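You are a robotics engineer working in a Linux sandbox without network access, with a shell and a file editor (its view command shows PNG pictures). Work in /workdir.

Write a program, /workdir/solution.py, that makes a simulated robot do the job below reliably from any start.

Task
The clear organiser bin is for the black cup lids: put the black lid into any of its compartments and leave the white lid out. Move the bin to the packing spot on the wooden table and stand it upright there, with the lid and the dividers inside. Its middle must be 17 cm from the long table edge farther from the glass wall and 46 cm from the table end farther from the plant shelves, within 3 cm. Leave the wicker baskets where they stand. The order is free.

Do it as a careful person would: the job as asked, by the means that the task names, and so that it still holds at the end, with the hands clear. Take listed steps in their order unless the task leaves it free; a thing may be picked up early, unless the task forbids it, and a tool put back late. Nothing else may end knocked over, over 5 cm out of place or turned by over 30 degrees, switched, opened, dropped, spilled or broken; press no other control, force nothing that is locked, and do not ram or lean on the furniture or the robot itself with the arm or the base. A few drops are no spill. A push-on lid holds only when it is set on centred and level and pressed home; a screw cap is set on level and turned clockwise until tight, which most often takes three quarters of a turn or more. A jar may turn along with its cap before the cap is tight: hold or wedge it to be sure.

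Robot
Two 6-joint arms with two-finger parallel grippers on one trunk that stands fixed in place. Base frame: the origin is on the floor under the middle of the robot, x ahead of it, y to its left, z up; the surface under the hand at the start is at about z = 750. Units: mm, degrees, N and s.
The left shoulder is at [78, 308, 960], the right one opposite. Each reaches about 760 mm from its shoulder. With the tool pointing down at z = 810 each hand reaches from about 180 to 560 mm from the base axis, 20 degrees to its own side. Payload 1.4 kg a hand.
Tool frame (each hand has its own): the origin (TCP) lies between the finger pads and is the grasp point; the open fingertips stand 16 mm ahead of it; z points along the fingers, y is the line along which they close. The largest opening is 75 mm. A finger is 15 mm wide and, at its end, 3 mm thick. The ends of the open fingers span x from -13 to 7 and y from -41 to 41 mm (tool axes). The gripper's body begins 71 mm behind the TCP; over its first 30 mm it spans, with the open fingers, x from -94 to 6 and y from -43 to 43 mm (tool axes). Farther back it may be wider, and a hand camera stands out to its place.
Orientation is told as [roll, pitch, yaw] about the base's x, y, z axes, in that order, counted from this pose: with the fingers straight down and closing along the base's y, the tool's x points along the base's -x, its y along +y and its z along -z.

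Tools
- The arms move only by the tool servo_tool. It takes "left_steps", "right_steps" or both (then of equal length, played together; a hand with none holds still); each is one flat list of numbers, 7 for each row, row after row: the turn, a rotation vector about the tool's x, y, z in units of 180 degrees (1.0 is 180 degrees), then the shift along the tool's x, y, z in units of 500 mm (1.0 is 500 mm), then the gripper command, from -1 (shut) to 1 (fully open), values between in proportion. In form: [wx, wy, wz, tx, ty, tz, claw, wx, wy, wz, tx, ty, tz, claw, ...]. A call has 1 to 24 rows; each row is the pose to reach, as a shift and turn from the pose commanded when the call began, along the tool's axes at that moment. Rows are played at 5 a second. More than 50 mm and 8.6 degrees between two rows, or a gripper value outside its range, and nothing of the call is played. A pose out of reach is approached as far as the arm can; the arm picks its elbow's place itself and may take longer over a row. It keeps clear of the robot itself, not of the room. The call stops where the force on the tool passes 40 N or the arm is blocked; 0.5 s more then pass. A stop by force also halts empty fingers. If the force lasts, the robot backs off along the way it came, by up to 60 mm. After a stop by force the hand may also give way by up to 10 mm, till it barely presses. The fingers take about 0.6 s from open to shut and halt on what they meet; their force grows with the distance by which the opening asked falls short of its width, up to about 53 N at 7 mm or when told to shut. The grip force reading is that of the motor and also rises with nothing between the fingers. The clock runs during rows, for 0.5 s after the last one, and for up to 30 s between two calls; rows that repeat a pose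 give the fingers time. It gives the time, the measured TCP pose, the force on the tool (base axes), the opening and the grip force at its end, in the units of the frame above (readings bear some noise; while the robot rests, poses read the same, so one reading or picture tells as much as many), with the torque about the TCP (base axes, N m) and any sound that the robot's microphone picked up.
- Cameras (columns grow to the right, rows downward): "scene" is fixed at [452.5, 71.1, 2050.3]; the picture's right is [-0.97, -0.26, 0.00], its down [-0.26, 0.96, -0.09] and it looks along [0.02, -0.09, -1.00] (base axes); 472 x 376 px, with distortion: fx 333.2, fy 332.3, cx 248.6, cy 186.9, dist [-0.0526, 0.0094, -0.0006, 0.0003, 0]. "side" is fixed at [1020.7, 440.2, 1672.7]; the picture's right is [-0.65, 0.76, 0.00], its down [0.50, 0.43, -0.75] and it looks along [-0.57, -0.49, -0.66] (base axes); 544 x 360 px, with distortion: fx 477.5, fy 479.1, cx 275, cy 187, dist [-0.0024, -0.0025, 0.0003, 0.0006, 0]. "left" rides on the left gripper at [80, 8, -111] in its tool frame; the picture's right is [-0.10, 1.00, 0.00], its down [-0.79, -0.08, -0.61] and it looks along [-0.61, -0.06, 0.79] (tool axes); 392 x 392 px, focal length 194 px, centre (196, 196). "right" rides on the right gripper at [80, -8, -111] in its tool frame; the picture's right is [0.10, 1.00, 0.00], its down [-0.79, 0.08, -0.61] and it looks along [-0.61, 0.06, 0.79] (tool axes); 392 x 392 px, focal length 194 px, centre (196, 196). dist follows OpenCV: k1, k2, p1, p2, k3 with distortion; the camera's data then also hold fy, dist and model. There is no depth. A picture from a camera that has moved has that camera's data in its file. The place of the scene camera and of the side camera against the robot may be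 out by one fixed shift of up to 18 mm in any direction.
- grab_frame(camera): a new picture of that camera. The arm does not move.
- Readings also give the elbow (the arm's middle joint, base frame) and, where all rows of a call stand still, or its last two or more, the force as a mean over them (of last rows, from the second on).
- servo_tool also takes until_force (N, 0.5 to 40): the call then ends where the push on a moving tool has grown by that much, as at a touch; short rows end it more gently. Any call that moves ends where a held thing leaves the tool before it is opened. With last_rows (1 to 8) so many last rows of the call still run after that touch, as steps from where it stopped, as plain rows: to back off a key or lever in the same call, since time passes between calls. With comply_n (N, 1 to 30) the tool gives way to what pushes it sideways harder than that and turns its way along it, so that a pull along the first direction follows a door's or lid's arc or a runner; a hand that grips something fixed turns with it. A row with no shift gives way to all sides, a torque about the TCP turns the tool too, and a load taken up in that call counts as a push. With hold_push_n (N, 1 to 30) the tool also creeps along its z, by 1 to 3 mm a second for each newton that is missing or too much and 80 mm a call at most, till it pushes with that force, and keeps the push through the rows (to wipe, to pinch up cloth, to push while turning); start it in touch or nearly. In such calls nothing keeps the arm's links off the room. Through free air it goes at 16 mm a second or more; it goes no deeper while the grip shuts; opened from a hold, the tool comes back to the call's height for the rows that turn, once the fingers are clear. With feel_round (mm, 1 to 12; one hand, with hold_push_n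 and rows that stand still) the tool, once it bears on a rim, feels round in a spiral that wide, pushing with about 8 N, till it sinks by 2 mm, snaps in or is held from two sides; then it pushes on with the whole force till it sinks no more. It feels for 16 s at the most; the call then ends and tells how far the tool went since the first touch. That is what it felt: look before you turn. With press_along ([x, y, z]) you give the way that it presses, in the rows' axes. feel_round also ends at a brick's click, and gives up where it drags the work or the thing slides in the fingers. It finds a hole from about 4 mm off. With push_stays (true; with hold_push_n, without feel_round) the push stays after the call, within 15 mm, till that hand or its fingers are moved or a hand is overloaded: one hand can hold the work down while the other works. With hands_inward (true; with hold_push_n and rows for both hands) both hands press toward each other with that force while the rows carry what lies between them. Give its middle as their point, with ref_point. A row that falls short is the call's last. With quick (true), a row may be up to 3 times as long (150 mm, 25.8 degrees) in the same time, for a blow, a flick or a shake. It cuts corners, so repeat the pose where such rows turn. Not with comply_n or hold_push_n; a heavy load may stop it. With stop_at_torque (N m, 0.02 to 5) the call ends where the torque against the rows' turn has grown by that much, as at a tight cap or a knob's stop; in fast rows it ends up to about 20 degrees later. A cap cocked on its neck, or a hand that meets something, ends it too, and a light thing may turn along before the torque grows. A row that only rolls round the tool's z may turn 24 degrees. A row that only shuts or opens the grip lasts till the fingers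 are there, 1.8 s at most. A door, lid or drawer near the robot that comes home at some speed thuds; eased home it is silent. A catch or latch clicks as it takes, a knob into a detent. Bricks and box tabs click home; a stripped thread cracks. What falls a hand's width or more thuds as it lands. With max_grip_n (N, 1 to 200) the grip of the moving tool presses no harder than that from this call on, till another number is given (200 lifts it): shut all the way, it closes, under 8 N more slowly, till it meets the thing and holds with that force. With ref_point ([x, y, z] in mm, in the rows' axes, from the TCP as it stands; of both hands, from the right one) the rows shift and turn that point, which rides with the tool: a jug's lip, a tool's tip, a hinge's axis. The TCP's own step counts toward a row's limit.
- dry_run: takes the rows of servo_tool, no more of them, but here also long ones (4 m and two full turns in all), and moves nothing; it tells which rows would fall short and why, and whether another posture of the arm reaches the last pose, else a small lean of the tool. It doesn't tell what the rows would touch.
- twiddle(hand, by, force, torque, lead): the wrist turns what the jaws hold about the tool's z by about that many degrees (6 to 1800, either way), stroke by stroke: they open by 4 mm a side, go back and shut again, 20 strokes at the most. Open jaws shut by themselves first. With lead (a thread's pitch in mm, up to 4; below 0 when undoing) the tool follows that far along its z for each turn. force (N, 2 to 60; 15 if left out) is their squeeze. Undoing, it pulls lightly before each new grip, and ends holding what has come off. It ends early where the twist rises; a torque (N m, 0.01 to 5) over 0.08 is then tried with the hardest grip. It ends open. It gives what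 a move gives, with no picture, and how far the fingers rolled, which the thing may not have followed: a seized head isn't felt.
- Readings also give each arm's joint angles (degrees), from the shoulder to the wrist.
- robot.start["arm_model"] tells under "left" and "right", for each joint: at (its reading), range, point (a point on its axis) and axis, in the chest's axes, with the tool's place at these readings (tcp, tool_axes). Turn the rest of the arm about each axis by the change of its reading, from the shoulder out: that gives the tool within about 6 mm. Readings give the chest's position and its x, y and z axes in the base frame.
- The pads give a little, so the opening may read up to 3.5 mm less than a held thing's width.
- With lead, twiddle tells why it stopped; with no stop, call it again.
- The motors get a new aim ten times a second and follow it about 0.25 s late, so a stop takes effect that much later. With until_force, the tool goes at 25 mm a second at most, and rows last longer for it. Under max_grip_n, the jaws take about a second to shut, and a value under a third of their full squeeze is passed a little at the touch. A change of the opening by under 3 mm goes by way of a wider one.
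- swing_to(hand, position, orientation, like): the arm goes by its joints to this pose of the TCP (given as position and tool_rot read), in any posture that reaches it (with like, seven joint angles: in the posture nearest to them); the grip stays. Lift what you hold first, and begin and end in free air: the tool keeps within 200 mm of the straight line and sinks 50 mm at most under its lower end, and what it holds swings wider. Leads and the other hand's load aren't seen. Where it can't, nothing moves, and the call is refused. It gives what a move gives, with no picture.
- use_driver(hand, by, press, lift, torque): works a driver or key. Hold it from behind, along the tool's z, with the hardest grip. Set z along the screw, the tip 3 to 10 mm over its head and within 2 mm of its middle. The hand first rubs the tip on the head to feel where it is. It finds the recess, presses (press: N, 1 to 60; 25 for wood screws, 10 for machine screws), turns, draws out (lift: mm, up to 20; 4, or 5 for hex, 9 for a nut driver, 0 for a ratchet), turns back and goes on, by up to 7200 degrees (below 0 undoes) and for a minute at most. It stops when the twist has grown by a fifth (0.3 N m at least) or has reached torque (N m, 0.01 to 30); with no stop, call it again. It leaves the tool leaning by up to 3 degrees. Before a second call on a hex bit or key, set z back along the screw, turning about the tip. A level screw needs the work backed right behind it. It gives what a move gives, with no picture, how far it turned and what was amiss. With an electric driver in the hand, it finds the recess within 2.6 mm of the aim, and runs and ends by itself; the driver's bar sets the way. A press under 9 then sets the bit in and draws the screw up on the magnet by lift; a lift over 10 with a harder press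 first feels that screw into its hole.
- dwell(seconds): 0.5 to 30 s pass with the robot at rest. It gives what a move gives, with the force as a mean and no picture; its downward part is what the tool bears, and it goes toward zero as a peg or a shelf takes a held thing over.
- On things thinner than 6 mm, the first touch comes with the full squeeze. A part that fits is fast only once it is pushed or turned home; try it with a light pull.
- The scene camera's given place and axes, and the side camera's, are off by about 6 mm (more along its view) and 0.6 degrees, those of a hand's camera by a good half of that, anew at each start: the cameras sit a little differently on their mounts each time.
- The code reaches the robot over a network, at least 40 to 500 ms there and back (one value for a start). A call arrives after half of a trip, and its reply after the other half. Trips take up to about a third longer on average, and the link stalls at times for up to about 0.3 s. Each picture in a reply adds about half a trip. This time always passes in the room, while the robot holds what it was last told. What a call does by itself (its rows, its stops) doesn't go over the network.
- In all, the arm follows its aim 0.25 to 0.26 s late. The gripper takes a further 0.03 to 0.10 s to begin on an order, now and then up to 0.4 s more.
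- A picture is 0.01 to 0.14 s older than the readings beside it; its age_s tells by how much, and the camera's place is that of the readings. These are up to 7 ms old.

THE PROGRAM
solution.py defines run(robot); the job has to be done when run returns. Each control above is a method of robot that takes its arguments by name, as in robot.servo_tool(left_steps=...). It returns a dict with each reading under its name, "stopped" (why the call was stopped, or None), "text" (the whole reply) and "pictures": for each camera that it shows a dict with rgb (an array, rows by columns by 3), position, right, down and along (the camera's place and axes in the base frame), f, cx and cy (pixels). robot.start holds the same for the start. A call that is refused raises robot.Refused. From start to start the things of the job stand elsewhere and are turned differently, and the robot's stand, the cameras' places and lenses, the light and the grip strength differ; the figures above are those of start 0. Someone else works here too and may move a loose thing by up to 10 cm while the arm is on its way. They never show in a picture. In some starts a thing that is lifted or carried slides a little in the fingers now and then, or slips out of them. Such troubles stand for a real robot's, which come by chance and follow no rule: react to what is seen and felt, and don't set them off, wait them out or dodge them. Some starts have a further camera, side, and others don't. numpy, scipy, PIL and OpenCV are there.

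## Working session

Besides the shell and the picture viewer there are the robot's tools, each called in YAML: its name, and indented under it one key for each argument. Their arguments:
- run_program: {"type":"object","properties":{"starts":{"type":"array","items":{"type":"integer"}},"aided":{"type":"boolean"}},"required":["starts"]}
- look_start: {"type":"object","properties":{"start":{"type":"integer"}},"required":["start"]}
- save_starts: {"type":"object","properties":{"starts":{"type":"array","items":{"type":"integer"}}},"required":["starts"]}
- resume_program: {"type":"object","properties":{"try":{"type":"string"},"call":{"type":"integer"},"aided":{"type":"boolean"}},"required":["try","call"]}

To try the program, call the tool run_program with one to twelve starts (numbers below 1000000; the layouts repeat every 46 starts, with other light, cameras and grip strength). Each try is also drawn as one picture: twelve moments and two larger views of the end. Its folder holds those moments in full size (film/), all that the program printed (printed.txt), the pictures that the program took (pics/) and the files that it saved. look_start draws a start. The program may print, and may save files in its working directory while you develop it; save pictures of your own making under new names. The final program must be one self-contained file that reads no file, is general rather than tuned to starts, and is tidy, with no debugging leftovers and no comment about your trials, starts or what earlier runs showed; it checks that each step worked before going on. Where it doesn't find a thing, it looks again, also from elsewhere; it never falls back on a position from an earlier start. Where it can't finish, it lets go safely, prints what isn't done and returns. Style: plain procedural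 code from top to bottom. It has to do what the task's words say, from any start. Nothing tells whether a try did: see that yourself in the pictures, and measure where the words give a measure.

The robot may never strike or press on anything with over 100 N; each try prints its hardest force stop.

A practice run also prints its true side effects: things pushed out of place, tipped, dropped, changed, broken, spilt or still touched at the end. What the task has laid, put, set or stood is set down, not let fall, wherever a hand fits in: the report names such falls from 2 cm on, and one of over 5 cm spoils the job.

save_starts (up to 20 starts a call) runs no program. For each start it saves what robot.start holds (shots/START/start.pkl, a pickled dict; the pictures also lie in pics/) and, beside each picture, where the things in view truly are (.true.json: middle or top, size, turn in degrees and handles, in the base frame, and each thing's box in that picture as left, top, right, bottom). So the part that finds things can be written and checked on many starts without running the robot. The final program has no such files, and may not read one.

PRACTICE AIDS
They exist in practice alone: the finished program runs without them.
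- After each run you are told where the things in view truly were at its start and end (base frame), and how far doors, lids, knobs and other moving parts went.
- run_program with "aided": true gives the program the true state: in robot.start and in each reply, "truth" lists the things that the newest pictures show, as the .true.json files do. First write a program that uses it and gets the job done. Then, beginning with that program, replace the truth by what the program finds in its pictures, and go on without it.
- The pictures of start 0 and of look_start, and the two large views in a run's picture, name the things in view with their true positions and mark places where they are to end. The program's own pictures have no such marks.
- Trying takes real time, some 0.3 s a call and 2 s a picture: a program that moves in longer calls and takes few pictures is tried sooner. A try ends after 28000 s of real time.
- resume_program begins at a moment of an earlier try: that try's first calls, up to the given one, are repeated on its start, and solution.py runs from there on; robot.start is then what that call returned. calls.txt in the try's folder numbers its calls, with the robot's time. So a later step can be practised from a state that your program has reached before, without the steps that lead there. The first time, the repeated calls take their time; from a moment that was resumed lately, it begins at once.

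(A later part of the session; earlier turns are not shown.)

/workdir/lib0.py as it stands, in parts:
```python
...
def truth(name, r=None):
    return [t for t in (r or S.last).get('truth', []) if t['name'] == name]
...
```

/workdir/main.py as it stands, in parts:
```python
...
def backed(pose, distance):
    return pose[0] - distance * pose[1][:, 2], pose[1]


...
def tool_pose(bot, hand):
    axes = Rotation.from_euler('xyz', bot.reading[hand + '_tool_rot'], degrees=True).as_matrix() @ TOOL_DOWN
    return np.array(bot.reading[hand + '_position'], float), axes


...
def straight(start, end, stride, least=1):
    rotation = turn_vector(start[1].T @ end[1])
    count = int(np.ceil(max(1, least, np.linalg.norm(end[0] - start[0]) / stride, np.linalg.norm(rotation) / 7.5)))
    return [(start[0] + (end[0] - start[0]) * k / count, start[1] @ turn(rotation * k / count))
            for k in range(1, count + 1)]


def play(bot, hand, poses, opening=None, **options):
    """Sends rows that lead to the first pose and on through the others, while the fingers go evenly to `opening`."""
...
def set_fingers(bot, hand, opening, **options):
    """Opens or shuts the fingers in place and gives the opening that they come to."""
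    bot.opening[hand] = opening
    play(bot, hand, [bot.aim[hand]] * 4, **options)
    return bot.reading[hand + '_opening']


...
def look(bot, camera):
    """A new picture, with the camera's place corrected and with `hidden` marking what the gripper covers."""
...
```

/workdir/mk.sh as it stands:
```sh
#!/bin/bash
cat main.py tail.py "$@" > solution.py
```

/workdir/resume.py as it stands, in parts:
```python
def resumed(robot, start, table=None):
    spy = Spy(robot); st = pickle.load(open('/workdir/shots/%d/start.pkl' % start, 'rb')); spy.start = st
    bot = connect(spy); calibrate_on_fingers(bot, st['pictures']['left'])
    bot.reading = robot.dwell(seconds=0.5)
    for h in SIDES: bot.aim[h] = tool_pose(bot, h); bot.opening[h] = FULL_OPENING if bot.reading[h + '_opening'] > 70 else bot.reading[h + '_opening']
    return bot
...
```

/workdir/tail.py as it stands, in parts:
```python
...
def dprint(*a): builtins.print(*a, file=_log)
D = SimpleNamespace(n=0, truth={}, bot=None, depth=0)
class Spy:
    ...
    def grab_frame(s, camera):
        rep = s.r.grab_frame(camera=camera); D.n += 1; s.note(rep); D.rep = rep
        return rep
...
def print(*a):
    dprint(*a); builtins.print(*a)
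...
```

View /workdir/runs/061_start558/film.png

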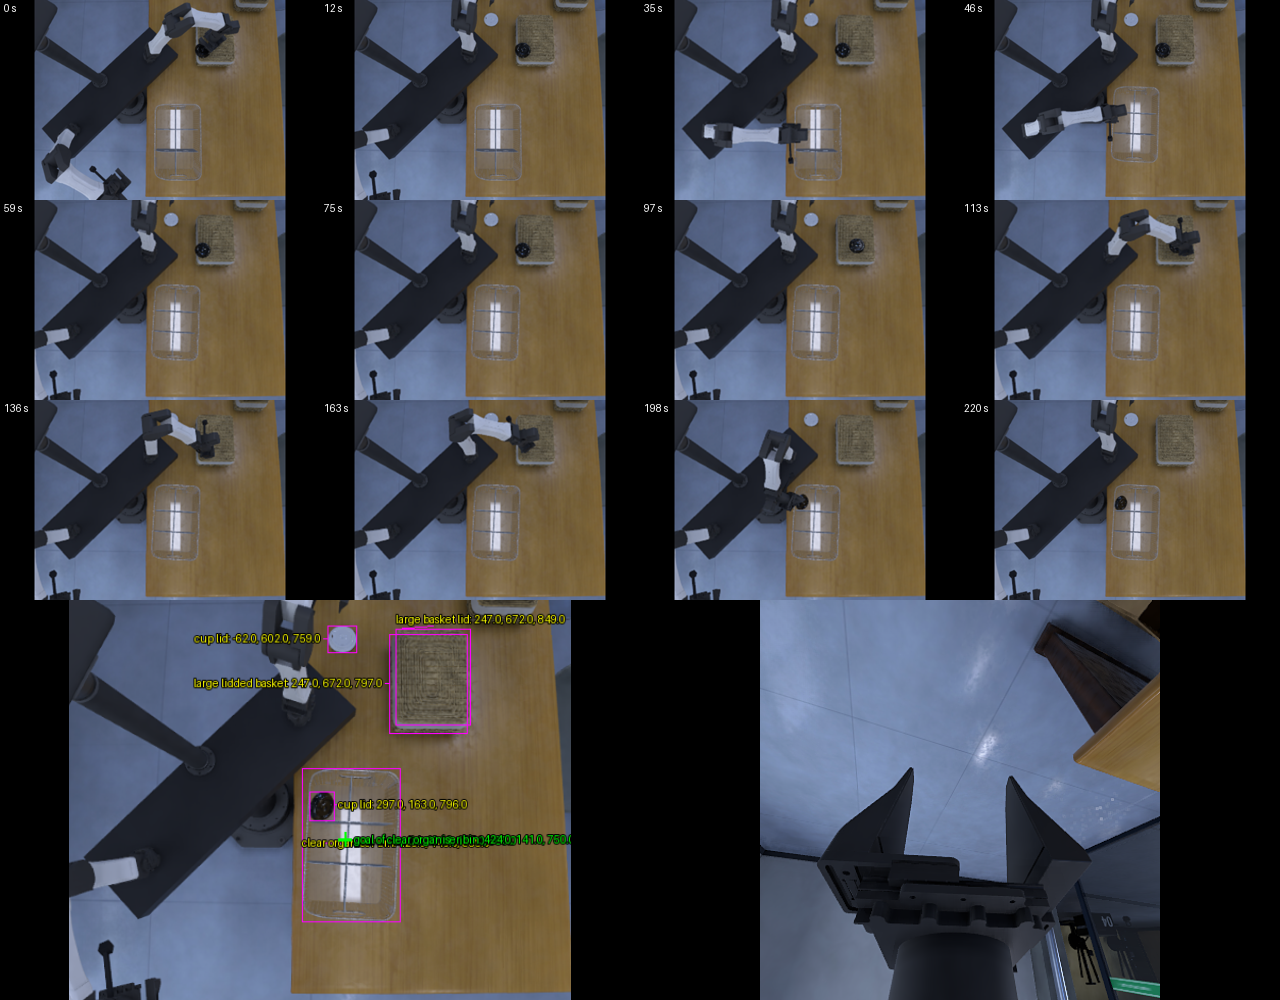

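run_program:
  starts: [556,557,562,563,564,565,566,567,568,569,570,571]
  aided: true

```text
start 556: the program ran to its end; ended at 219 s after 136 calls; force stops 0; side effects: none; picture: runs/062_start556/film.png
truly, at the start (base frame, mm): cup lid middle [570.0, 270.0, 863.0], turned -90.0 degrees; clear organiser bin middle [629.0, -243.0, 838.0], turned -90.0 degrees; wooden table top [670.0, 100.0, 750.0], turned -90.0 degrees; cup lid middle [420.0, 343.0, 759.0], turned -90.0 degrees; short divider middle [627.0, -303.0, 818.0], turned 0.0 degrees; long divider middle [624.0, -243.0, 818.0], turned -90.0 degrees; large basket lid middle [650.0, 350.0, 849.0], turned -90.0 degrees; short divider middle [627.0, -183.0, 818.0], turned 0.0 degrees; large lidded basket middle [650.0, 350.0, 797.0], turned -90.0 degrees
truly, at the end (base frame, mm): cup lid middle [333.0, -23.0, 763.0], turned -108.0 degrees; clear organiser bin middle [398.0, -154.0, 838.0], turned -90.0 degrees; wooden table top [670.0, 100.0, 750.0], turned -90.0 degrees
Setback: the left hand stopped: stopped in row 3 (left hand): the held thing left the tool; the commanded pose is now the measured one
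Done: the bin stands on its spot with the black lid in it.

start 557: the program ran to its end; ended at 145 s after 96 calls; force stops 0; side effects: none; picture: runs/062_start557/film.png
truly, at the start (base frame, mm): cup lid middle [620.0, 170.0, 863.0], turned -90.0 degrees; clear organiser bin middle [492.0, -169.0, 838.0], turned -90.0 degrees; wooden table top [720.0, 0.0, 750.0], turned -90.0 degrees; short divider middle [490.0, -229.0, 818.0], turned 0.0 degrees; cup lid middle [470.0, 383.0, 759.0], turned -90.0 degrees; long divider middle [487.0, -169.0, 818.0], turned -90.0 degrees; short divider middle [490.0, -109.0, 818.0], turned 0.0 degrees; large basket lid middle [700.0, 250.0, 849.0], turned -90.0 degrees; large lidded basket middle [700.0, 250.0, 797.0], turned -90.0 degrees
truly, at the end (base frame, mm): cup lid middle [375.0, -132.0, 763.0], turned -113.0 degrees; clear organiser bin middle [447.0, -254.0, 838.0], turned -88.0 degrees; wooden table top [720.0, 0.0, 750.0], turned -90.0 degrees; paper cup middle [400.0, 830.0, 805.0], turned -80.0 degrees
Done: the bin stands on its spot with the black lid in it.

start 562: the program ran to its end; ended at 180 s after 113 calls; force stops 0; side effects: none; picture: runs/062_start562/film.png
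truly, at the start (base frame, mm): cup lid middle [620.0, 220.0, 863.0], turned -90.0 degrees; clear organiser bin middle [603.0, -89.0, 838.0], turned -90.0 degrees; wooden table top [720.0, 50.0, 750.0], turned -90.0 degrees; short divider middle [601.0, -149.0, 818.0], turned 0.0 degrees; long divider middle [598.0, -89.0, 818.0], turned -90.0 degrees; large basket lid middle [700.0, 300.0, 849.0], turned -90.0 degrees; large lidded basket middle [700.0, 300.0, 797.0], turned -90.0 degrees; short divider middle [601.0, -29.0, 818.0], turned 0.0 degrees; cup lid middle [470.0, 617.0, 759.0], turned -90.0 degrees
truly, at the end (base frame, mm): cup lid middle [376.0, -76.0, 763.0], turned -100.0 degrees; clear organiser bin middle [447.0, -202.0, 838.0], turned -88.0 degrees; wooden table top [720.0, 50.0, 750.0], turned -90.0 degrees; cup lid middle [470.0, 617.0, 759.0], turned -90.0 degrees; paper cup middle [400.0, 880.0, 805.0], turned -80.0 degrees
Setback: the lid is not where it was
Done: the bin stands on its spot with the black lid in it.

start 563: the program ran to its end; ended at 165 s after 93 calls; force stops 0; side effects: none; picture: runs/062_start563/film.png
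truly, at the start (base frame, mm): cup lid middle [570.0, 170.0, 863.0], turned -90.0 degrees; clear organiser bin middle [648.0, -368.0, 838.0], turned -90.0 degrees; wooden table top [670.0, 0.0, 750.0], turned -90.0 degrees; cup lid middle [420.0, 270.0, 759.0], turned -90.0 degrees; large basket lid middle [650.0, 250.0, 849.0], turned -90.0 degrees; short divider middle [646.0, -308.0, 818.0], turned 0.0 degrees; long divider middle [643.0, -368.0, 818.0], turned -90.0 degrees; large lidded basket middle [650.0, 250.0, 797.0], turned -90.0 degrees; short divider middle [646.0, -428.0, 818.0], turned 0.0 degrees
truly, at the end (base frame, mm): cup lid middle [346.0, -127.0, 763.0], turned -99.0 degrees; clear organiser bin middle [409.0, -255.0, 838.0], turned -91.0 degrees; wooden table top [670.0, 0.0, 750.0], turned -90.0 degrees
Done: the bin stands on its spot with the black lid in it.

start 564: the program ran to its end; ended at 180 s after 106 calls; force stops 0; side effects: none; picture: runs/062_start564/film.png
truly, at the start (base frame, mm): cup lid middle [520.0, 220.0, 863.0], turned -90.0 degrees; clear organiser bin middle [595.0, -125.0, 838.0], turned -90.0 degrees; wooden table top [620.0, 50.0, 750.0], turned -90.0 degrees; large basket lid middle [600.0, 300.0, 849.0], turned -90.0 degrees; large lidded basket middle [600.0, 300.0, 797.0], turned -90.0 degrees; short divider middle [593.0, -185.0, 818.0], turned 0.0 degrees; long divider middle [590.0, -125.0, 818.0], turned -90.0 degrees; cup lid middle [370.0, 566.0, 759.0], turned -90.0 degrees; short divider middle [593.0, -65.0, 818.0], turned 0.0 degrees
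truly, at the end (base frame, mm): cup lid middle [283.0, -68.0, 763.0], turned -97.0 degrees; clear organiser bin middle [351.0, -198.0, 838.0], turned -89.0 degrees; wooden table top [620.0, 50.0, 750.0], turned -90.0 degrees; cup lid middle [370.0, 566.0, 759.0], turned -90.0 degrees; short divider middle [351.0, -258.0, 818.0], turned 1.0 degrees
Done: the bin stands on its spot with the black lid in it.

start 565: the program ran to its end; ended at 207 s after 138 calls; force stops 0; side effects: none; picture: runs/062_start565/film.png
truly, at the start (base frame, mm): cup lid middle [620.0, 270.0, 863.0], turned -90.0 degrees; clear organiser bin middle [538.0, -100.0, 838.0], turned -90.0 degrees; wooden table top [720.0, 100.0, 750.0], turned -90.0 degrees; short divider middle [536.0, -160.0, 818.0], turned 0.0 degrees; long divider middle [533.0, -100.0, 818.0], turned -90.0 degrees; cup lid middle [434.0, 520.0, 759.0], turned -90.0 degrees; short divider middle [536.0, -40.0, 818.0], turned 0.0 degrees; large basket lid middle [700.0, 350.0, 849.0], turned -90.0 degrees; large lidded basket middle [700.0, 350.0, 797.0], turned -90.0 degrees
truly, at the end (base frame, mm): cup lid middle [381.0, -20.0, 763.0], turned -97.0 degrees; clear organiser bin middle [448.0, -148.0, 838.0], turned -89.0 degrees; wooden table top [720.0, 100.0, 750.0], turned -90.0 degrees; cup lid middle [434.0, 520.0, 759.0], turned -90.0 degrees
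Setback: the left hand stopped: stopped in row 3 (left hand): the held thing left the tool; the commanded pose is now the measured one
Done: the bin stands on its spot with the black lid in it.

start 566: the program ran to its end; ended at 156 s after 96 calls; force stops 0; side effects: none; picture: runs/062_start566/film.png
truly, at the start (base frame, mm): cup lid middle [570.0, 170.0, 863.0], turned -90.0 degrees; clear organiser bin middle [608.0, -270.0, 838.0], turned -90.0 degrees; wooden table top [670.0, 0.0, 750.0], turned -90.0 degrees; long divider middle [603.0, -270.0, 818.0], turned -90.0 degrees; short divider middle [606.0, -330.0, 818.0], turned 0.0 degrees; short divider middle [606.0, -210.0, 818.0], turned 0.0 degrees; cup lid middle [420.0, 513.0, 759.0], turned -90.0 degrees; large basket lid middle [650.0, 250.0, 849.0], turned -90.0 degrees; large lidded basket middle [650.0, 250.0, 797.0], turned -90.0 degrees
truly, at the end (base frame, mm): cup lid middle [336.0, -133.0, 763.0], turned -105.0 degrees; clear organiser bin middle [404.0, -245.0, 838.0], turned -90.0 degrees; wooden table top [670.0, 0.0, 750.0], turned -90.0 degrees; cup lid middle [420.0, 513.0, 759.0], turned -90.0 degrees; short divider middle [403.0, -305.0, 818.0], turned 0.0 degrees
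Done: the bin stands on its spot with the black lid in it.

start 567: the program ran to its end; ended at 175 s after 96 calls; force stops 0; side effects: none; picture: runs/062_start567/film.png
truly, at the start (base frame, mm): cup lid middle [620.0, 220.0, 863.0], turned -90.0 degrees; clear organiser bin middle [528.0, -375.0, 838.0], turned -90.0 degrees; wooden table top [720.0, 50.0, 750.0], turned -90.0 degrees; cup lid middle [470.0, 283.0, 759.0], turned -90.0 degrees; short divider middle [526.0, -315.0, 818.0], turned 0.0 degrees; long divider middle [523.0, -375.0, 818.0], turned -90.0 degrees; short divider middle [526.0, -435.0, 818.0], turned 0.0 degrees; large basket lid middle [700.0, 300.0, 849.0], turned -90.0 degrees; large lidded basket middle [700.0, 300.0, 797.0], turned -90.0 degrees
truly, at the end (base frame, mm): cup lid middle [384.0, -67.0, 763.0], turned -112.0 degrees; clear organiser bin middle [444.0, -201.0, 838.0], turned -92.0 degrees; wooden table top [720.0, 50.0, 750.0], turned -90.0 degrees; paper cup middle [400.0, 880.0, 805.0], turned -80.0 degrees
Done: the bin stands on its spot with the black lid in it.

start 568: the program ran to its end; ended at 151 s after 96 calls; force stops 0; side effects: none; picture: runs/062_start568/film.png
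truly, at the start (base frame, mm): cup lid middle [570.0, 170.0, 863.0], turned -90.0 degrees; clear organiser bin middle [603.0, -402.0, 838.0], turned -90.0 degrees; wooden table top [670.0, 0.0, 750.0], turned -90.0 degrees; cup lid middle [420.0, 381.0, 759.0], turned -90.0 degrees; short divider middle [601.0, -342.0, 818.0], turned 0.0 degrees; long divider middle [598.0, -402.0, 818.0], turned -90.0 degrees; large basket lid middle [650.0, 250.0, 849.0], turned -90.0 degrees; short divider middle [601.0, -462.0, 818.0], turned 0.0 degrees; large lidded basket middle [650.0, 250.0, 797.0], turned -90.0 degrees
truly, at the end (base frame, mm): cup lid middle [330.0, -121.0, 763.0], turned -110.0 degrees; clear organiser bin middle [396.0, -246.0, 838.0], turned -90.0 degrees; wooden table top [670.0, 0.0, 750.0], turned -90.0 degrees; cup lid middle [420.0, 381.0, 759.0], turned -90.0 degrees; short divider middle [394.0, -306.0, 818.0], turned 0.0 degrees
Done: the bin stands on its spot with the black lid in it.

start 569: the program ran to its end; ended at 141 s after 96 calls; force stops 0; side effects: none; picture: runs/062_start569/film.png
truly, at the start (base frame, mm): cup lid middle [620.0, 220.0, 863.0], turned -90.0 degrees; clear organiser bin middle [453.0, -277.0, 838.0], turned -90.0 degrees; wooden table top [720.0, 50.0, 750.0], turned -90.0 degrees; cup lid middle [470.0, 334.0, 759.0], turned -90.0 degrees; long divider middle [448.0, -277.0, 818.0], turned -90.0 degrees; short divider middle [451.0, -337.0, 818.0], turned 0.0 degrees; short divider middle [451.0, -217.0, 818.0], turned 0.0 degrees; large basket lid middle [700.0, 300.0, 849.0], turned -90.0 degrees; large lidded basket middle [700.0, 300.0, 797.0], turned -90.0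 degrees
truly, at the end (base frame, mm): cup lid middle [396.0, -87.0, 763.0], turned -105.0 degrees; clear organiser bin middle [457.0, -204.0, 838.0], turned -93.0 degrees; wooden table top [720.0, 50.0, 750.0], turned -90.0 degrees; paper cup middle [400.0, 880.0, 805.0], turned -80.0 degrees
Done: the bin stands on its spot with the black lid in it.

start 570: the program ran to its end; ended at 201 s after 117 calls; force stops 0; side effects: none; picture: runs/062_start570/film.png
truly, at the start (base frame, mm): cup lid middle [620.0, 170.0, 863.0], turned -90.0 degrees; clear organiser bin middle [575.0, -369.0, 838.0], turned -90.0 degrees; wooden table top [720.0, 0.0, 750.0], turned -90.0 degrees; cup lid middle [470.0, 265.0, 759.0], turned -90.0 degrees; short divider middle [573.0, -309.0, 818.0], turned 0.0 degrees; long divider middle [570.0, -369.0, 818.0], turned -90.0 degrees; short divider middle [573.0, -429.0, 818.0], turned 0.0 degrees; large basket lid middle [700.0, 250.0, 849.0], turned -90.0 degrees; large lidded basket middle [700.0, 250.0, 797.0], turned -90.0 degrees
truly, at the end (base frame, mm): cup lid middle [384.0, -121.0, 763.0], turned -105.0 degrees; clear organiser bin middle [448.0, -248.0, 838.0], turned -91.0 degrees; wooden table top [720.0, 0.0, 750.0], turned -90.0 degrees; paper cup middle [400.0, 830.0, 805.0], turned -80.0 degrees
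Setback: the lid is not where it was
Done: the bin stands on its spot with the black lid in it.

start 571: the program ran to its end; ended at 193 s after 111 calls; force stops 0; side effects: none; picture: runs/062_start571/film.png
truly, at the start (base frame, mm): cup lid middle [570.0, 220.0, 863.0], turned -90.0 degrees; clear organiser bin middle [555.0, -341.0, 838.0], turned -90.0 degrees; wooden table top [670.0, 50.0, 750.0], turned -90.0 degrees; long divider middle [550.0, -341.0, 818.0], turned -90.0 degrees; short divider middle [553.0, -281.0, 818.0], turned 0.0 degrees; short divider middle [553.0, -401.0, 818.0], turned 0.0 degrees; cup lid middle [452.0, 470.0, 759.0], turned -90.0 degrees; large basket lid middle [650.0, 300.0, 849.0], turned -90.0 degrees; large lidded basket middle [650.0, 300.0, 797.0], turned -90.0 degrees
truly, at the end (base frame, mm): cup lid middle [339.0, -68.0, 763.0], turned -91.0 degrees; clear organiser bin middle [400.0, -201.0, 838.0], turned -91.0 degrees; wooden table top [670.0, 50.0, 750.0], turned -90.0 degrees; paper cup middle [350.0, 880.0, 805.0], turned -80.0 degrees; cup lid middle [452.0, 470.0, 759.0], turned -90.0 degrees
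Setback: the lid is not where it was
Done: the bin stands on its spot with the black lid in it.
```

```bash
cd /workdir && for s in 556 565; do echo == $s; n=$(grep -n "held thing" runs/062_start$s/log.txt | head -1 | cut -d: -f1); sed -n "$((n-22)),$((n+14))p" runs/062_start$s/log.txt | grep -v shift | sed -e 's/np.float64//g' -e 's/  */ /g' | cut -c1-190; done
```

```text
== 556
 52 find_lid [557. 282.1 825. 0. 0. -0.8]
 52 fit_lid [554.9 281.4 828.8 0.9 2.2 -0.8]
 52 find_cover_edge ((17.0), (2.156698427198028))
 53 choose_grip namespace(azimuth=0, pitch=20, inset=(24.0))
 54 87s swing left 11 p [487.7, 277.2, 924.0] F [3.5, 0.2, -1.5] open 74.9 0.1 q [ 15 10 146 -42 106 -84] 
 err [ 2.4 0.1 -3.4] [-0.2 0.9 0.2]
 55 fit_lid [574. 276.6 817.4 2.7 4.6 2.2]
 56 90s move left 4 p [506.4, 271.9, 864.3] F [-4.6, 1.0, 3.2] open 74.9 0.1 q [ 15 27 143 -54 107 -85] 
 err [0.1 1. 0.6] [0. 0.3 0.2]
 57 fit_lid [575.3 273.4 823.1 2.2 4.5 2.2]
 58 92s move left 5 p [538.6, 269.5, 858.7] F [-3.6, 0.9, 2.1] open 74.9 0.0 q [ 14 32 136 -53 106 -85] 
 err [ 0.9 -0.1 1.1] [ 0. -0.4 0. ]
 59 fit_lid [575.7 273.7 825.3 2.2 4.1 2.2]
 60 94s move left 4 p [551.2, 270.8, 856.7] F [-5.6, 0.1, 2.9] open 74.9 0.0 q [ 13 34 132 -52 105 -86] 
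 err [-0.4 0.1 2.2] [ 0. -0.2 0. ]
 61 96s pinch_lid left 10 p [553.4, 269.3, 863.4] F [-1.1, 0.4, -0.8] open 28.0 0.0 q [ 14 33 132 -49 105 -86] 
 62 98s set_fingers left 4 p [554.9, 268.5, 866.3] F [-2.7, 1.2, -0.3] open 17.8 31.6 q [ 14 33 132 -50 105 -86] 
 64 101s deepen_grip left 10 p [606.9, 268.5, 914.4] F [-6.8, 1.5, 2.6] open 17.8 31.0 q [ 10 40 73 38 98 -80] 
 65 103s set_fingers left 4 p [603.3, 267.4, 903.3] F [-2.8, 0.1, 1.7] open 24.3 2.7 q [ 10 41 73 39 97 -80] 
 66 104s move left 3 p [606.4, 267.4, 902.7] F [0.0, 0.7, -0.8] open 23.9 0.1 q [ 10 41 73 38 98 -80] stopped in row 3 (left hand): the held thing left the tool; the commanded pose is now th
Setback: the left hand stopped: stopped in row 3 (left hand): the held thing left the tool; the commanded pose is now the measured one
 67 reach a place above the things [ 606.4 267.4 1000. ] pitch 62 az 6
 68 106s move left 4 p [608.2, 267.0, 995.0] F [-0.3, 0.3, -1.0] open 23.9 0.0 q [ 10 44 48 62 98 -80] 
 err [ 1.8 -0.4 -5. ] [ 0.1 0.9 -0.1]
 69 112s swing left 23 p [141.1, 593.2, 1021.7] F [2.6, 4.8, 2.6] open 74.9 0.2 q [-74 3 91 71 91 0] 
 err [-0.5 4.4 1.7] [ 0.3 0.6 -0.5]
 70 swing_to left [-1.3 1. -0.9]
 TRUE black [616.0, 265.0, 863.0] yaw -89.0 tilt 0 [853.0, 872.0]
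 71 fit_bin [ 388.1 -159.5 751.5 -0. 0.1 -1. ]
 71 find_lid [608.5 253.4 853. 0. 0. -0.8]
 72 reach a view of the lid [528.6 254.5 991.6] pitch 60 az -1
 73 121s swing left 24 p [526.0, 257.4, 991.9] F [-7.0, 2.2, -2.8] open 74.9 0.0 q [ 12 19 87 45 96 -80] 
 err [-2.6 2.9 0.3] [-0.3 0.4 0. ]
 TRUE large basket lid [653.0, 350.0, 849.0] yaw -89.0 tilt 0 [845.0, 853.0]
== 565
 52 find_lid [602.6 276.1 840. 0. 0. 0.9]
 52 fit_lid [607.2 274.6 832.4 1. 2.4 0.9]
 52 find_cover_edge ((19.0), (-1.0987166368171295))
 53 choose_grip namespace(azimuth=0, pitch=20, inset=(26.0))
 54 84s swing left 11 p [535.7, 274.1, 928.8] F [5.0, -0.3, -1.4] open 75.1 0.1 q [ 12 16 136 -39 100 -86] 
 err [ 0. -0.1 -3.2] [-0.2 0.8 0. ]
 55 fit_lid [620.4 274.4 828.9 2.8 4.6 -1.1]
 56 86s move left 3 p [549.5, 272.7, 876.7] F [-4.4, 0.5, 1.8] open 75.1 0.0 q [ 12 29 134 -47 101 -88] 
 err [-1.2 0.1 0.4] [0.1 0.3 0.1]
 57 fit_lid [623.9 272.2 829.5 2.8 4.6 -1.1]
 58 88s move left 5 p [585.2, 270.3, 867.7] F [-4.4, -1.0, 0.9] open 75.1 0.0 q [ 11 35 125 -45 100 -88] 
 err [ 0.9 -0.1 2.6] [-0. -0.3 -0. ]
 59 fit_lid [624.7 273.5 832.2 2.9 4.3 -1.1]
 60 90s move left 4 p [597.9, 271.1, 861.9] F [-4.5, 0.9, 1.7] open 75.1 0.0 q [ 11 38 121 -45 100 -89] 
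 err [-0.7 -0.5 -0.5] [0.1 0. 0. ]
 61 93s pinch_lid left 10 p [600.4, 270.4, 872.2] F [-2.1, -0.2, -1.6] open 28.0 0.0 q [ 11 36 120 -42 100 -88] 
 62 95s set_fingers left 4 p [601.2, 270.8, 874.3] F [-0.2, -0.9, 1.1] open 18.4 28.8 q [ 11 36 120 -42 100 -89] 
 64 98s deepen_grip left 10 p [650.3, 267.9, 917.7] F [-6.5, 0.5, 1.5] open 18.0 28.4 q [ 9 53 48 51 97 -84] 
 65 99s set_fingers left 4 p [648.3, 266.8, 908.9] F [-5.6, 0.8, -0.4] open 24.2 2.5 q [ 9 54 48 51 96 -84] 
 66 100s move left 3 p [653.3, 266.3, 907.5] F [3.4, 0.4, 0.3] open 23.6 0.1 q [ 9 55 47 51 96 -84] stopped in row 3 (left hand): the held thing left the tool; the commanded pose is now the 
Setback: the left hand stopped: stopped in row 3 (left hand): the held thing left the tool; the commanded pose is now the measured one
 67 reach a place above the things [ 653.3 266.3 1000. ] pitch 52 az 2
 68 102s move left 4 p [651.1, 266.3, 993.6] F [-3.9, 0.6, -2.1] open 23.6 0.1 q [ 10 44 52 48 97 -84] 
 err [-2.2 0. -6.4] [-0.1 0.8 0.1]
 69 108s swing left 24 p [132.3, 594.9, 1022.5] F [1.0, 4.2, 1.9] open 74.9 0.3 q [-76 3 91 71 91 0] 
 err [-0.6 3.8 2.5] [ 0.3 0.6 -0.2]
 70 swing_to left [-0.2 0.7 -1.6]
 TRUE black [659.0, 267.0, 863.0] yaw -90.0 tilt 0 [853.0, 872.0]
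 71 fit_bin [ 447.3 -147.4 749.6 0. 0.1 1.6]
 71 find_lid [650.6 272.9 853. 0. 0. 0.9]
 72 reach a view of the lid [570.6 271.6 991.6] pitch 60 az 1
 73 116s swing left 23 p [567.1, 271.0, 993.5] F [-6.5, 1.7, -2.1] open 74.9 0.1 q [ 10 28 74 48 95 -80] 
 err [-3.5 -0.6 1.9] [-0.6 -0. -0. ]
```

```bash
cd /workdir && grep -l "held thing" runs/0[3-6]*/log.txt | tr '\n' ' '; echo; python - <<'E'
import glob,re
import numpy as np
rows=[]
for f in sorted(glob.glob('runs/0[4-6]*/log.txt')):
    L=[l for l in open(f) if re.match(r'\s*\d+ \d+s ',l) or l.strip().startswith('err')]
    for i,l in enumerate(L):
        if 'deepen_grip' in l and i+4<len(L) and 'set_fingers' in L[i+1] and 'move' in L[i+2]:
            P=lambda s:np.array(eval(re.search(r'p (\[.*?\])',s).group(1)))
            O=lambda s:tuple(map(float,re.search(r'open (\S+) (\S+)',s).groups()))
            F=lambda s:np.array(eval(re.search(r'F (\[.*?\])',s).group(1)))
            q=re.search(r'q \[(.*?)\]',l).group(1).split()
            e=L[i+3].strip() if L[i+3].strip().startswith('err') else 'STOP'
            nx=L[i+4] if e!='STOP' else None
            print(f[5:-8].replace('start',''), 'w0',O(L[i-1])[0],'w1',O(l)[0],'elb',q[2],'Fx',F(l)[0],'dz %.0f'%(P(L[i+1])-P(l))[2],'g',O(L[i+1])[1], re.sub(r'\s+',' ',e)[:24].split(']')[0], 'w2',O(nx)[0] if nx else '', 'up %.0f'%(P(nx)-P(L[i+2]))[2] if nx else '')
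E
```

```text
runs/036_start48/log.txt runs/046_start400/log.txt runs/062_start556/log.txt runs/062_start565/log.txt 
040_200 w0 18.2 w1 17.7 elb 71 Fx -5.2 dz -1 g 0.1 err [ 0.6 -0.3 3.8 w2 15.7 up 4
040_201 w0 18.0 w1 17.9 elb 69 Fx -9.4 dz -3 g 0.0 err [ 0.1 -0.5 1.3 w2 16.0 up 4
040_202 w0 17.5 w1 17.5 elb 58 Fx -9.2 dz -4 g 0.0 err [-0.2 -1.6 3.3 w2 15.5 up 3
040_203 w0 18.3 w1 17.9 elb 72 Fx -8.1 dz -12 g 1.0 err [ 2.1 -2. 8.5 w2 16.4 up 4
040_204 w0 17.9 w1 17.7 elb 83 Fx -9.6 dz -8 g 0.1 err [ 1. -1. 6.6 w2 15.6 up 4
040_205 w0 17.5 w1 17.4 elb 93 Fx -7.4 dz -5 g 0.1 err [-0.4 1.1 1.6 w2 15.8 up 3
040_206 w0 17.8 w1 17.8 elb 83 Fx -11.0 dz 0 g 0.0 err [-0.7 0.8 1.  w2 16.1 up 2
040_207 w0 17.7 w1 17.7 elb 88 Fx -7.5 dz -0 g 0.0 err [-0.8 -0.3 1.9 w2 16.1 up 2
040_208 w0 18.0 w1 17.9 elb 91 Fx -8.3 dz -7 g 0.0 err [-0.5 -0.4 4.4 w2 16.2 up 3
040_209 w0 17.6 w1 17.7 elb 79 Fx -9.3 dz 0 g 0.2 err [-0.1 -0.2 2.8 w2 16.2 up 1
040_210 w0 18.0 w1 17.9 elb 64 Fx -11.5 dz -0 g 0.0 err [-1.5 0.3 1.7 w2 16.7 up 2
040_211 w0 17.8 w1 17.6 elb 64 Fx -10.4 dz -0 g 0.1 err [-0.2 -0.8 1.8 w2 16.5 up 1
041_212 w0 17.7 w1 17.5 elb 65 Fx -11.8 dz 1 g 0.1 err [-2.6 1. 0.6 w2 15.7 up 4
041_213 w0 18.5 w1 18.0 elb 136 Fx -1.6 dz -5 g 0.0 err [ 0. -1.4 -1.1 w2 15.5 up 2
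041_214 w0 17.9 w1 17.7 elb 68 Fx -9.5 dz 0 g 0.0 err [-0.5 -0.5 2.2 w2 16.4 up 2
041_215 w0 18.2 w1 17.9 elb 87 Fx -5.6 dz -3 g 0.0 err [-1.3 -0.4 -0.4 w2 16.0 up 4
041_216 w0 18.0 w1 18.0 elb 134 Fx -3.7 dz 1 g 0.0 err [ 0.1 0.4 -0.1 w2 15.4 up 3
041_217 w0 17.2 w1 13.4 elb 87 Fx -6.9 dz -2 g 0.0 err [ 2.8 -0. 6.5 w2 14.1 up 1
041_218 w0 17.6 w1 12.4 elb 62 Fx -0.2 dz -2 g 0.1 err [ 2.8 -0.8 8.2 w2 14.0 up 3
041_219 w0 18.1 w1 17.7 elb 98 Fx -5.6 dz -0 g 0.1 err [-0.4 -0. 1.3 w2 16.7 up 2
041_220 w0 18.2 w1 17.9 elb 81 Fx -7.7 dz -5 g 0.0 err [ 0.6 -0.9 3.7 w2 16.8 up 4
041_221 w0 17.9 w1 17.7 elb 104 Fx -5.4 dz 0 g 0.1 err [-2.2 0.6 -0.5 w2 15.6 up 3
041_223 w0 18.0 w1 17.9 elb 72 Fx -10.6 dz -8 g 0.0 err [ 0.9 -0.5 5.8 w2 15.7 up 4
041_236 w0 17.8 w1 17.5 elb 132 Fx -3.4 dz -1 g 0.1 err [-0.1 -0.6 0.2 w2 16.5 up 1
042_202 w0 17.5 w1 16.8 elb 46 Fx -12.4 dz 0 g 0.1 err [0.3 0.1 3.6 w2 15.8 up 2
042_213 w0 18.6 w1 18.3 elb 136 Fx -0.9 dz 0 g 0.1 err [-0.5 0.4 1.  w2 16.7 up 3
042_214 w0 17.7 w1 17.6 elb 66 Fx -10.7 dz 0 g 0.1 err [ 1.7 -1.3 5.4 w2 16.8 up 0
042_236 w0 17.8 w1 17.8 elb 133 Fx -3.1 dz -2 g 0.0 err [ 0.3 -0. 0.4 w2 15.2 up 4
043_230 w0 17.6 w1 17.5 elb 103 Fx -8.8 dz 1 g 0.1 err [-0.2 -0.1 2.3 w2 15.4 up 0
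043_232 w0 18.0 w1 17.5 elb 88 Fx -7.6 dz 0 g 0.1 err [-1.3 0.2 1.2 w2 16.2 up 2
043_233 w0 17.7 w1 17.5 elb 44 Fx -11.9 dz -8 g 0.1 err [ 2.5 -0.8 4.6 w2 15.7 up 3
043_234 w0 17.6 w1 17.4 elb 74 Fx -10.3 dz -12 g 0.1 err [ 6.5 0.2 12.3 w2 15.9 up 4
043_235 w0 18.1 w1 18.0 elb 27 Fx 5.0 dz -4 g 1.1 err [ -2.1 0.9 -12.7 w2 16.0 up 33
043_237 w0 18.0 w1 17.8 elb 93 Fx -9.0 dz -9 g 0.2 err [ 1.8 -1.2 5.2 w2 16.0 up 4
043_238 w0 17.9 w1 17.8 elb 56 Fx -7.0 dz -12 g 0.0 err [ 2.4 -0.5 6.2 w2 15.8 up 4
043_239 w0 18.2 w1 17.7 elb 129 Fx -2.3 dz -6 g 0.0 err [0.1 0.6 1.8 w2 15.6 up 4
043_240 w0 17.9 w1 16.7 elb 56 Fx -8.4 dz -6 g 0.1 err [ 3. -1.8 4.5 w2 15.6 up 1
043_241 w0 18.1 w1 17.9 elb 70 Fx -11.4 dz -8 g 0.0 err [ 0.5 -0.9 5.6 w2 16.0 up 3
043_242 w0 17.7 w1 17.6 elb 92 Fx -8.9 dz -9 g 0.0 err [-1. -0.2 0.4 w2 15.9 up 4
043_243 w0 17.6 w1 17.5 elb 52 Fx -11.9 dz -10 g 0.9 err [ 3.8 -0.2 10.1 w2 16.3 up 4
045_328 w0 18.2 w1 17.8 elb 132 Fx -3.3 dz -5 g 0.1 err [-0.1 -0.1 0.5 w2 15.6 up 4
046_400 w0 18.3 w1 18.1 elb 135 Fx -1.9 dz -6 g 0.0 err [-1. 0.2 0.5 w2 17.2 up 4
046_401 w0 18.2 w1 17.5 elb 84 Fx -9.6 dz 0 g 0.0 err [ 2.3 -0.6 4.2 w2 16.2 up 0
046_402 w0 17.9 w1 17.7 elb 63 Fx -1.1 dz 0 g 0.0 err [ 0.3 -0. 2.9 w2 16.9 up 1
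046_403 w0 18.3 w1 17.4 elb 96 Fx -7.1 dz -0 g 0.0 err [-0.9 0.3 0.3 w2 16.6 up 2
046_404 w0 17.8 w1 17.4 elb 80 Fx -8.6 dz -6 g 0.0 err [-1.1 -0.5 0.6 w2 15.4 up 4
046_405 w0 18.0 w1 17.3 elb 105 Fx -6.4 dz 0 g 0.1 err [-0.3 0.5 1.1 w2 15.9 up 1
046_407 w0 18.0 w1 18.0 elb 72 Fx -6.1 dz -4 g 0.0 err [ 1.2 -0.8 5.5 w2 15.9 up 4
046_408 w0 18.0 w1 17.5 elb 60 Fx -10.4 dz -6 g 0.1 err [ 0.9 -0.6 4.9 w2 15.4 up 3
046_410 w0 17.8 w1 17.7 elb 46 Fx -9.7 dz -8 g 0.1 err [ 1. -1.3 6.3 w2 15.9 up 3
046_411 w0 17.9 w1 17.6 elb 93 Fx -8.4 dz -2 g 0.1 err [-2.2 1.2 2.  w2 16.2 up 3
046_412 w0 18.5 w1 17.8 elb 129 Fx -1.5 dz -4 g 0.0 err [-0.8 -0.2 0.4 w2 15.7 up 4
046_413 w0 18.0 w1 18.0 elb 54 Fx -10.5 dz -9 g 0.1 err [ 1.1 -0.1 2.5 w2 15.8 up 3
047_414 w0 17.8 w1 17.5 elb 100 Fx -9.5 dz 1 g 0.0 err [-1.7 0.3 -0.2 w2 15.4 up 4
047_416 w0 17.9 w1 17.6 elb 88 Fx -6.9 dz 0 g 0.0 err [-1.1 -0.2 0.7 w2 16.6 up 2
047_417 w0 17.8 w1 16.7 elb 48 Fx -3.3 dz -0 g 0.0 err [-1.8 1.8 1.6 w2 15.5 up 5
047_418 w0 17.6 w1 17.6 elb 73 Fx -10.3 dz -12 g 2.1 err [ 4.5 -1.2 11.8 w2 15.8 up 4
047_419 w0 17.6 w1 17.5 elb 53 Fx -10.8 dz -8 g 0.1 err [ 2.3 -0.7 8.6 w2 16.0 up 5
047_420 w0 17.5 w1 17.4 elb 132 Fx -3.7 dz -0 g 0.0 err [ 0.1 -0. -0.4 w2 15.5 up 1
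047_421 w0 18.2 w1 17.9 elb 94 Fx -5.8 dz -6 g 0.1 err [ 1.1 -0.3 4.9 w2 16.0 up 4
047_422 w0 18.0 w1 17.5 elb 43 Fx -1.0 dz -7 g 0.0 err [ 2. -1.2 8.9 w2 15.8 up 4
047_423 w0 17.6 w1 17.7 elb 130 Fx -3.3 dz -9 g 0.1 err [1.4 0.5 1.4 w2 17.0 up 4
047_424 w0 17.7 w1 17.6 elb 58 Fx -7.2 dz -0 g 0.0 err [ 0.8 -0.3 2.9 w2 16.2 up 4
047_425 w0 17.9 w1 17.9 elb 70 Fx -7.7 dz -5 g 0.1 err [ 2.4 -1.7 6.2 w2 15.9 up 3
053_415 w0 17.9 w1 17.8 elb 128 Fx -3.2 dz -2 g 0.1 err [-0.5 0.2 0.2 w2 15.7 up 3
053_466 w0 18.2 w1 18.1 elb 132 Fx -2.5 dz -8 g 0.1 err [-0.4 -0.2 0.4 w2 15.8 up 3
053_469 w0 18.4 w1 18.3 elb 128 Fx -2.2 dz -8 g 0.0 err [-0.1 1.3 3.  w2 16.3 up 5
053_489 w0 18.1 w1 18.1 elb 136 Fx -1.9 dz 1 g 0.0 err [-0.2 0. -0.4 w2 15.7 up 3
053_492 w0 18.9 w1 18.7 elb 136 Fx -3.7 dz -5 g 0.0 err [2.1 2.8 3.6 w2 16.8 up 4
053_504 w0 17.8 w1 17.1 elb 137 Fx -3.3 dz -8 g 0.0 err [1.8 2. 2.  w2 15.8 up 4
053_507 w0 17.7 w1 17.8 elb 128 Fx -3.2 dz -2 g 0.1 err [-0.8 0.2 -0.7 w2 15.3 up 2
061_552 w0 17.4 w1 17.3 elb 99 Fx -9.4 dz 1 g 0.2 err [-3. 0.5 -0.8 w2 15.6 up 4
061_553 w0 18.0 w1 17.4 elb 131 Fx -4.1 dz 1 g 0.1 err [-0.8 -0.1 -0.4 w2 15.8 up 3
061_554 w0 17.9 w1 17.6 elb 88 Fx -6.4 dz 0 g 0.0 err [1.6 0.3 3.4 w2 16.7 up 0
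061_555 w0 17.9 w1 17.8 elb 55 Fx -12.1 dz -7 g 0.1 err [-0.7 -0.3 1.8 w2 15.3 up 4
061_556 w0 18.3 w1 18.1 elb 72 Fx -7.9 dz -13 g 3.5 err [ 5.7 -0.8 16.3 w2 16.9 up 4
061_557 w0 17.7 w1 17.6 elb 26 Fx 10.7 dz 12 g 0.2 err [ 0.2 -1. -2.4 w2 16.5 up 24
061_558 w0 17.9 w1 17.8 elb 132 Fx -0.9 dz -2 g 0.0 err [ 0.4 0.2 -0.6 w2 15.7 up 3
061_559 w0 17.6 w1 16.1 elb 94 Fx -8.0 dz -9 g 0.1 err [-0.3 0.2 2.  w2 15.2 up 2
061_560 w0 17.9 w1 17.8 elb 44 Fx -7.0 dz -3 g 0.1 err [ 2.6 -1.9 9.2 w2 16.0 up 3
061_561 w0 18.1 w1 17.5 elb 129 Fx -1.5 dz -8 g 0.0 err [-0.5 0.2 0.5 w2 15.3 up 4
061_581 w0 17.7 w1 17.6 elb 137 Fx -1.2 dz -6 g 0.1 err [-0.2 -0.5 0.  w2 15.2 up 2
061_584 w0 18.9 w1 18.2 elb 137 Fx -1.8 dz -7 g 0.0 err [2.7 4.1 4.3 w2 17.8 up 3
062_556 w0 17.8 w1 17.8 elb 73 Fx -6.8 dz -11 g 2.7 STOP w2  
062_556 w0 17.6 w1 17.5 elb 70 Fx -13.2 dz -10 g 0.0 err [ 3.9 -0.3 12.8 w2 15.7 up 3
062_557 w0 18.0 w1 17.9 elb 28 Fx -8.7 dz 12 g 2.7 err [ 1.1 -1.1 5.4 w2 17.1 up 16
062_562 w0 17.7 w1 17.6 elb 50 Fx 1.4 dz -8 g 0.0 err [ 1.4 -1. 1.7 w2 15.3 up 3
062_563 w0 17.5 w1 14.5 elb 70 Fx -5.3 dz -1 g 0.0 err [-0.2 -0.5 3.1 w2 14.6 up -1
062_564 w0 17.9 w1 17.3 elb 93 Fx -6.3 dz -5 g 0.1 err [-0. 0.1 2.7 w2 15.7 up 3
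062_565 w0 18.4 w1 18.0 elb 48 Fx -6.5 dz -9 g 2.5 STOP w2  
062_565 w0 17.9 w1 17.5 elb 47 Fx 6.9 dz -4 g 0.1 err [ 1.9 -0.8 8.6 w2 15.7 up 4
062_566 w0 17.9 w1 18.0 elb 80 Fx -7.4 dz -0 g 0.1 err [-0.7 0.7 0.4 w2 16.3 up 2
062_567 w0 17.9 w1 17.8 elb 60 Fx -12.2 dz 1 g 0.0 err [-0.6 -0.4 3.1 w2 16.3 up 2
062_568 w0 17.9 w1 17.8 elb 71 Fx -6.8 dz -6 g 0.0 err [ 1. -0.7 4.5 w2 15.9 up 2
062_569 w0 17.9 w1 15.9 elb 67 Fx -12.0 dz -0 g 0.0 err [-0.5 -0.4 4.2 w2 15.7 up -2
062_570 w0 17.7 w1 17.6 elb 45 Fx -11.1 dz -0 g 0.1 err [-0. -0.4 0.6 w2 15.7 up 6
062_571 w0 18.2 w1 17.7 elb 77 Fx -8.6 dz -8 g 0.0 err [ 1.7 -0.9 8.4 w2 16.1 up 5
```

```bash
cd /workdir && cat resume.py y5.py; sed -n 58,68p runs/062_start556/calls.txt | cut -c1-150
```

```text
def resumed(robot, start, table=None):
    spy = Spy(robot); st = pickle.load(open('/workdir/shots/%d/start.pkl' % start, 'rb')); spy.start = st
    bot = connect(spy); calibrate_on_fingers(bot, st['pictures']['left'])
    bot.reading = robot.dwell(seconds=0.5)
    for h in SIDES: bot.aim[h] = tool_pose(bot, h); bot.opening[h] = FULL_OPENING if bot.reading[h + '_opening'] > 70 else bot.reading[h + '_opening']
    return bot
def resync(bot, hand, pose):
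    like = np.insert(solve_arm(bot, hand, pose)[0], 2, 0)
    bot.reading = bot.robot.swing_to(hand=hand, position=pose[0].tolist(), orientation=Rotation.from_matrix(pose[1] @ TOOL_DOWN).as_euler('xyz', degrees=True).tolist(), like=like.tolist())
    bot.aim[hand] = pose; D.n += 1
    p = tool_pose(bot, hand); dprint('resync err', p[0] - pose[0], turn_vector(p[1] @ pose[1].T))

def run(robot):
    bot = resumed(robot, 400); bot.opening['left'] = 0
    D.truth['white'] = dict(centre=[56, 467, 759])
    table = np.array(TABLE); bot.table_yaw = table[5]
    put_lid_in_bin(bot, np.array([407., 66.4, 751.2, 0, 0, 44.8]))
    park(bot, 'left'); look(bot, 'scene')
58 91.8 s servo_tool
59 92.0 s grab_frame
60 93.6 s servo_tool
61 96.4 s servo_tool
62 98.3 s servo_tool
63 98.5 s dry_run
64 101.3 s servo_tool
65 103.0 s servo_tool
66 104.3 s servo_tool
67 104.5 s dry_run
68 106.1 s servo_tool
```

save_starts:
  starts: [556,565,557]

```text
shots/556: start.pkl, pics/000_scene.true.json, pics/000_right.true.json, pics/000_left.true.json, pics/000_side.true.json
shots/565: start.pkl, pics/000_scene.true.json, pics/000_right.true.json, pics/000_left.true.json, pics/000_side.true.json
shots/557: start.pkl, pics/000_scene.true.json, pics/000_right.true.json, pics/000_left.true.json, pics/000_side.true.json
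```

```bash
cd /workdir && cat > z1.py <<'E'

def run(robot):
    bot = resumed(robot, 556); bot.opening['left'] = 0
    D.truth['white'] = dict(centre=[420, 343, 759])
    def see():
        look(bot, 'left'); bot.robot.grab_frame(camera='side'); p = tool_pose(bot, 'left'); dprint('pose', p[0], 'pitch', -np.degrees(np.arcsin(p[1][2, 2])), bot.reading['left_opening'], bot.reading['left_wrist_force'], D.truth.get('black', {}))
    see()
    set_fingers(bot, 'left', 24); see()
    for k in range(3):
        play(bot, 'left', straight(bot.aim['left'], backed(bot.aim['left'], -4), 4)); see()
E
./mk.sh resume.py z1.py
```

```text
(no output)
```

resume_program:
  try: "062_start556"
  call: 64
  aided: true

```text
start 556: the program ran to its end; ended at 109 s after 15 calls; force stops 0; side effects: black lid is still touched; picture: runs/064_start556/film.png
truly, at the start (base frame, mm): cup lid middle [570.0, 270.0, 863.0], turned -90.0 degrees; clear organiser bin middle [629.0, -243.0, 838.0], turned -90.0 degrees; wooden table top [670.0, 100.0, 750.0], turned -90.0 degrees; cup lid middle [420.0, 343.0, 759.0], turned -90.0 degrees; short divider middle [627.0, -303.0, 818.0], turned 0.0 degrees; long divider middle [624.0, -243.0, 818.0], turned -90.0 degrees; large basket lid middle [650.0, 350.0, 849.0], turned -90.0 degrees; short divider middle [627.0, -183.0, 818.0], turned 0.0 degrees; large lidded basket middle [650.0, 350.0, 797.0], turned -90.0 degrees
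truly, at the end (base frame, mm): cup lid middle [619.0, 264.0, 894.0], turned -89.0 degrees; clear organiser bin middle [395.0, -154.0, 838.0], turned -91.0 degrees; wooden table top [670.0, 100.0, 750.0], turned -90.0 degrees; large basket lid middle [653.0, 350.0, 849.0], turned -89.0 degrees; large lidded basket middle [651.0, 350.0, 797.0], turned -90.0 degrees; cup lid middle [420.0, 343.0, 759.0], turned -90.0 degrees; short divider middle [394.0, -94.0, 818.0], turned -1.0 degrees
```

```bash
cd /workdir && cut -c1-260 runs/064_start556/log.txt | grep -v shift; ls runs/064_start556/pics | head -20; python - <<'E'
import glob,cv2,numpy as np
fs=sorted(glob.glob('runs/064_start556/pics/*left.png'))[-5:]
ss=sorted(glob.glob('runs/064_start556/pics/*side.png'))[-5:]
a=np.hstack([cv2.resize(cv2.imread(f)[60:330,60:330],None,fx=1.2,fy=1.2) for f in fs])
import json
print(cv2.imread(ss[0]).shape)
b=np.hstack([cv2.resize(cv2.imread(f)[150:290,300:440],(324,324),interpolation=cv2.INTER_CUBIC) for f in ss])
cv2.imwrite('v/a.png',np.vstack([np.uint8(255*(a/255.)**0.6),b]))
E
```

```text
      TRUE black [622.0, 264.0, 897.0] yaw -88.0 tilt 55 [853.0, 941.0]
      TRUE clear organiser bin [395.0, -154.0, 838.0] yaw -91.0 tilt 0 [750.0, 926.0]
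      TRUE large basket lid [653.0, 350.0, 849.0] yaw -89.0 tilt 0 [845.0, 853.0]
      TRUE large lidded basket [651.0, 350.0, 797.0] yaw -90.0 tilt 0 [750.0, 845.0]
pose [607.3 268.3 913.6] pitch 60.22604347068783 17.6 [-5.7, -1.2, 2.7] {'name': 'cup lid', 'centre': [622.0, 264.0, 897.0], 'size': [94.0, 93.0, 19.0], 'yaw': -88.0, 'tilt': 55, 'foot_top_z': [853.0, 941.0]}
  3 104s set_fingers left 4 p [603.6, 267.5, 903.0] F [-3.7, -0.1, 1.7] open 23.9 1.9 q [ 10  41  73  39  97 -80]  
      TRUE black [618.0, 264.0, 894.0] yaw -89.0 tilt 47 [853.0, 934.0]
pose [603.6 267.5 903. ] pitch 62.23359278976794 23.9 [-3.7, -0.1, 1.7] {'name': 'cup lid', 'centre': [618.0, 264.0, 894.0], 'size': [94.0, 93.0, 19.0], 'yaw': -89.0, 'tilt': 47, 'foot_top_z': [853.0, 934.0]}
  6 105s run left 1 p [604.4, 267.5, 902.9] F [-5.9, 0.6, 2.5] open 23.8 1.3 q [ 10  41  72  39  98 -80]  
pose [604.4 267.5 902.9] pitch 62.02741037248936 23.8 [-5.9, 0.6, 2.5] {'name': 'cup lid', 'centre': [618.0, 264.0, 894.0], 'size': [94.0, 93.0, 19.0], 'yaw': -89.0, 'tilt': 47, 'foot_top_z': [853.0, 934.0]}
  9 107s run left 1 p [607.5, 267.7, 900.6] F [-4.4, -0.4, 1.6] open 23.7 0.6 q [ 10  42  72  39  98 -80]  
pose [607.5 267.7 900.6] pitch 61.828017650224446 23.7 [-4.4, -0.4, 1.6] {'name': 'cup lid', 'centre': [618.0, 264.0, 894.0], 'size': [94.0, 93.0, 19.0], 'yaw': -89.0, 'tilt': 47, 'foot_top_z': [853.0, 934.0]}
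 12 108s run left 1 p [610.0, 267.5, 897.8] F [-5.6, 1.2, 2.4] open 23.7 1.1 q [ 10  43  72  38  98 -80]  
pose [610.  267.5 897.8] pitch 61.628617074865716 23.7 [-5.6, 1.2, 2.4] {'name': 'cup lid', 'centre': [618.0, 264.0, 894.0], 'size': [94.0, 93.0, 19.0], 'yaw': -89.0, 'tilt': 47, 'foot_top_z': [853.0, 934.0]}
083_left.json
083_left.png
084_side.json
084_side.png
086_left.json
086_left.png
087_side.json
087_side.png
089_left.json
089_left.png
090_side.json
090_side.png
092_left.json
092_left.png
094_side.json
094_side.png
096_left.json
096_left.png
097_side.json
097_side.png
(360, 544, 3)
```

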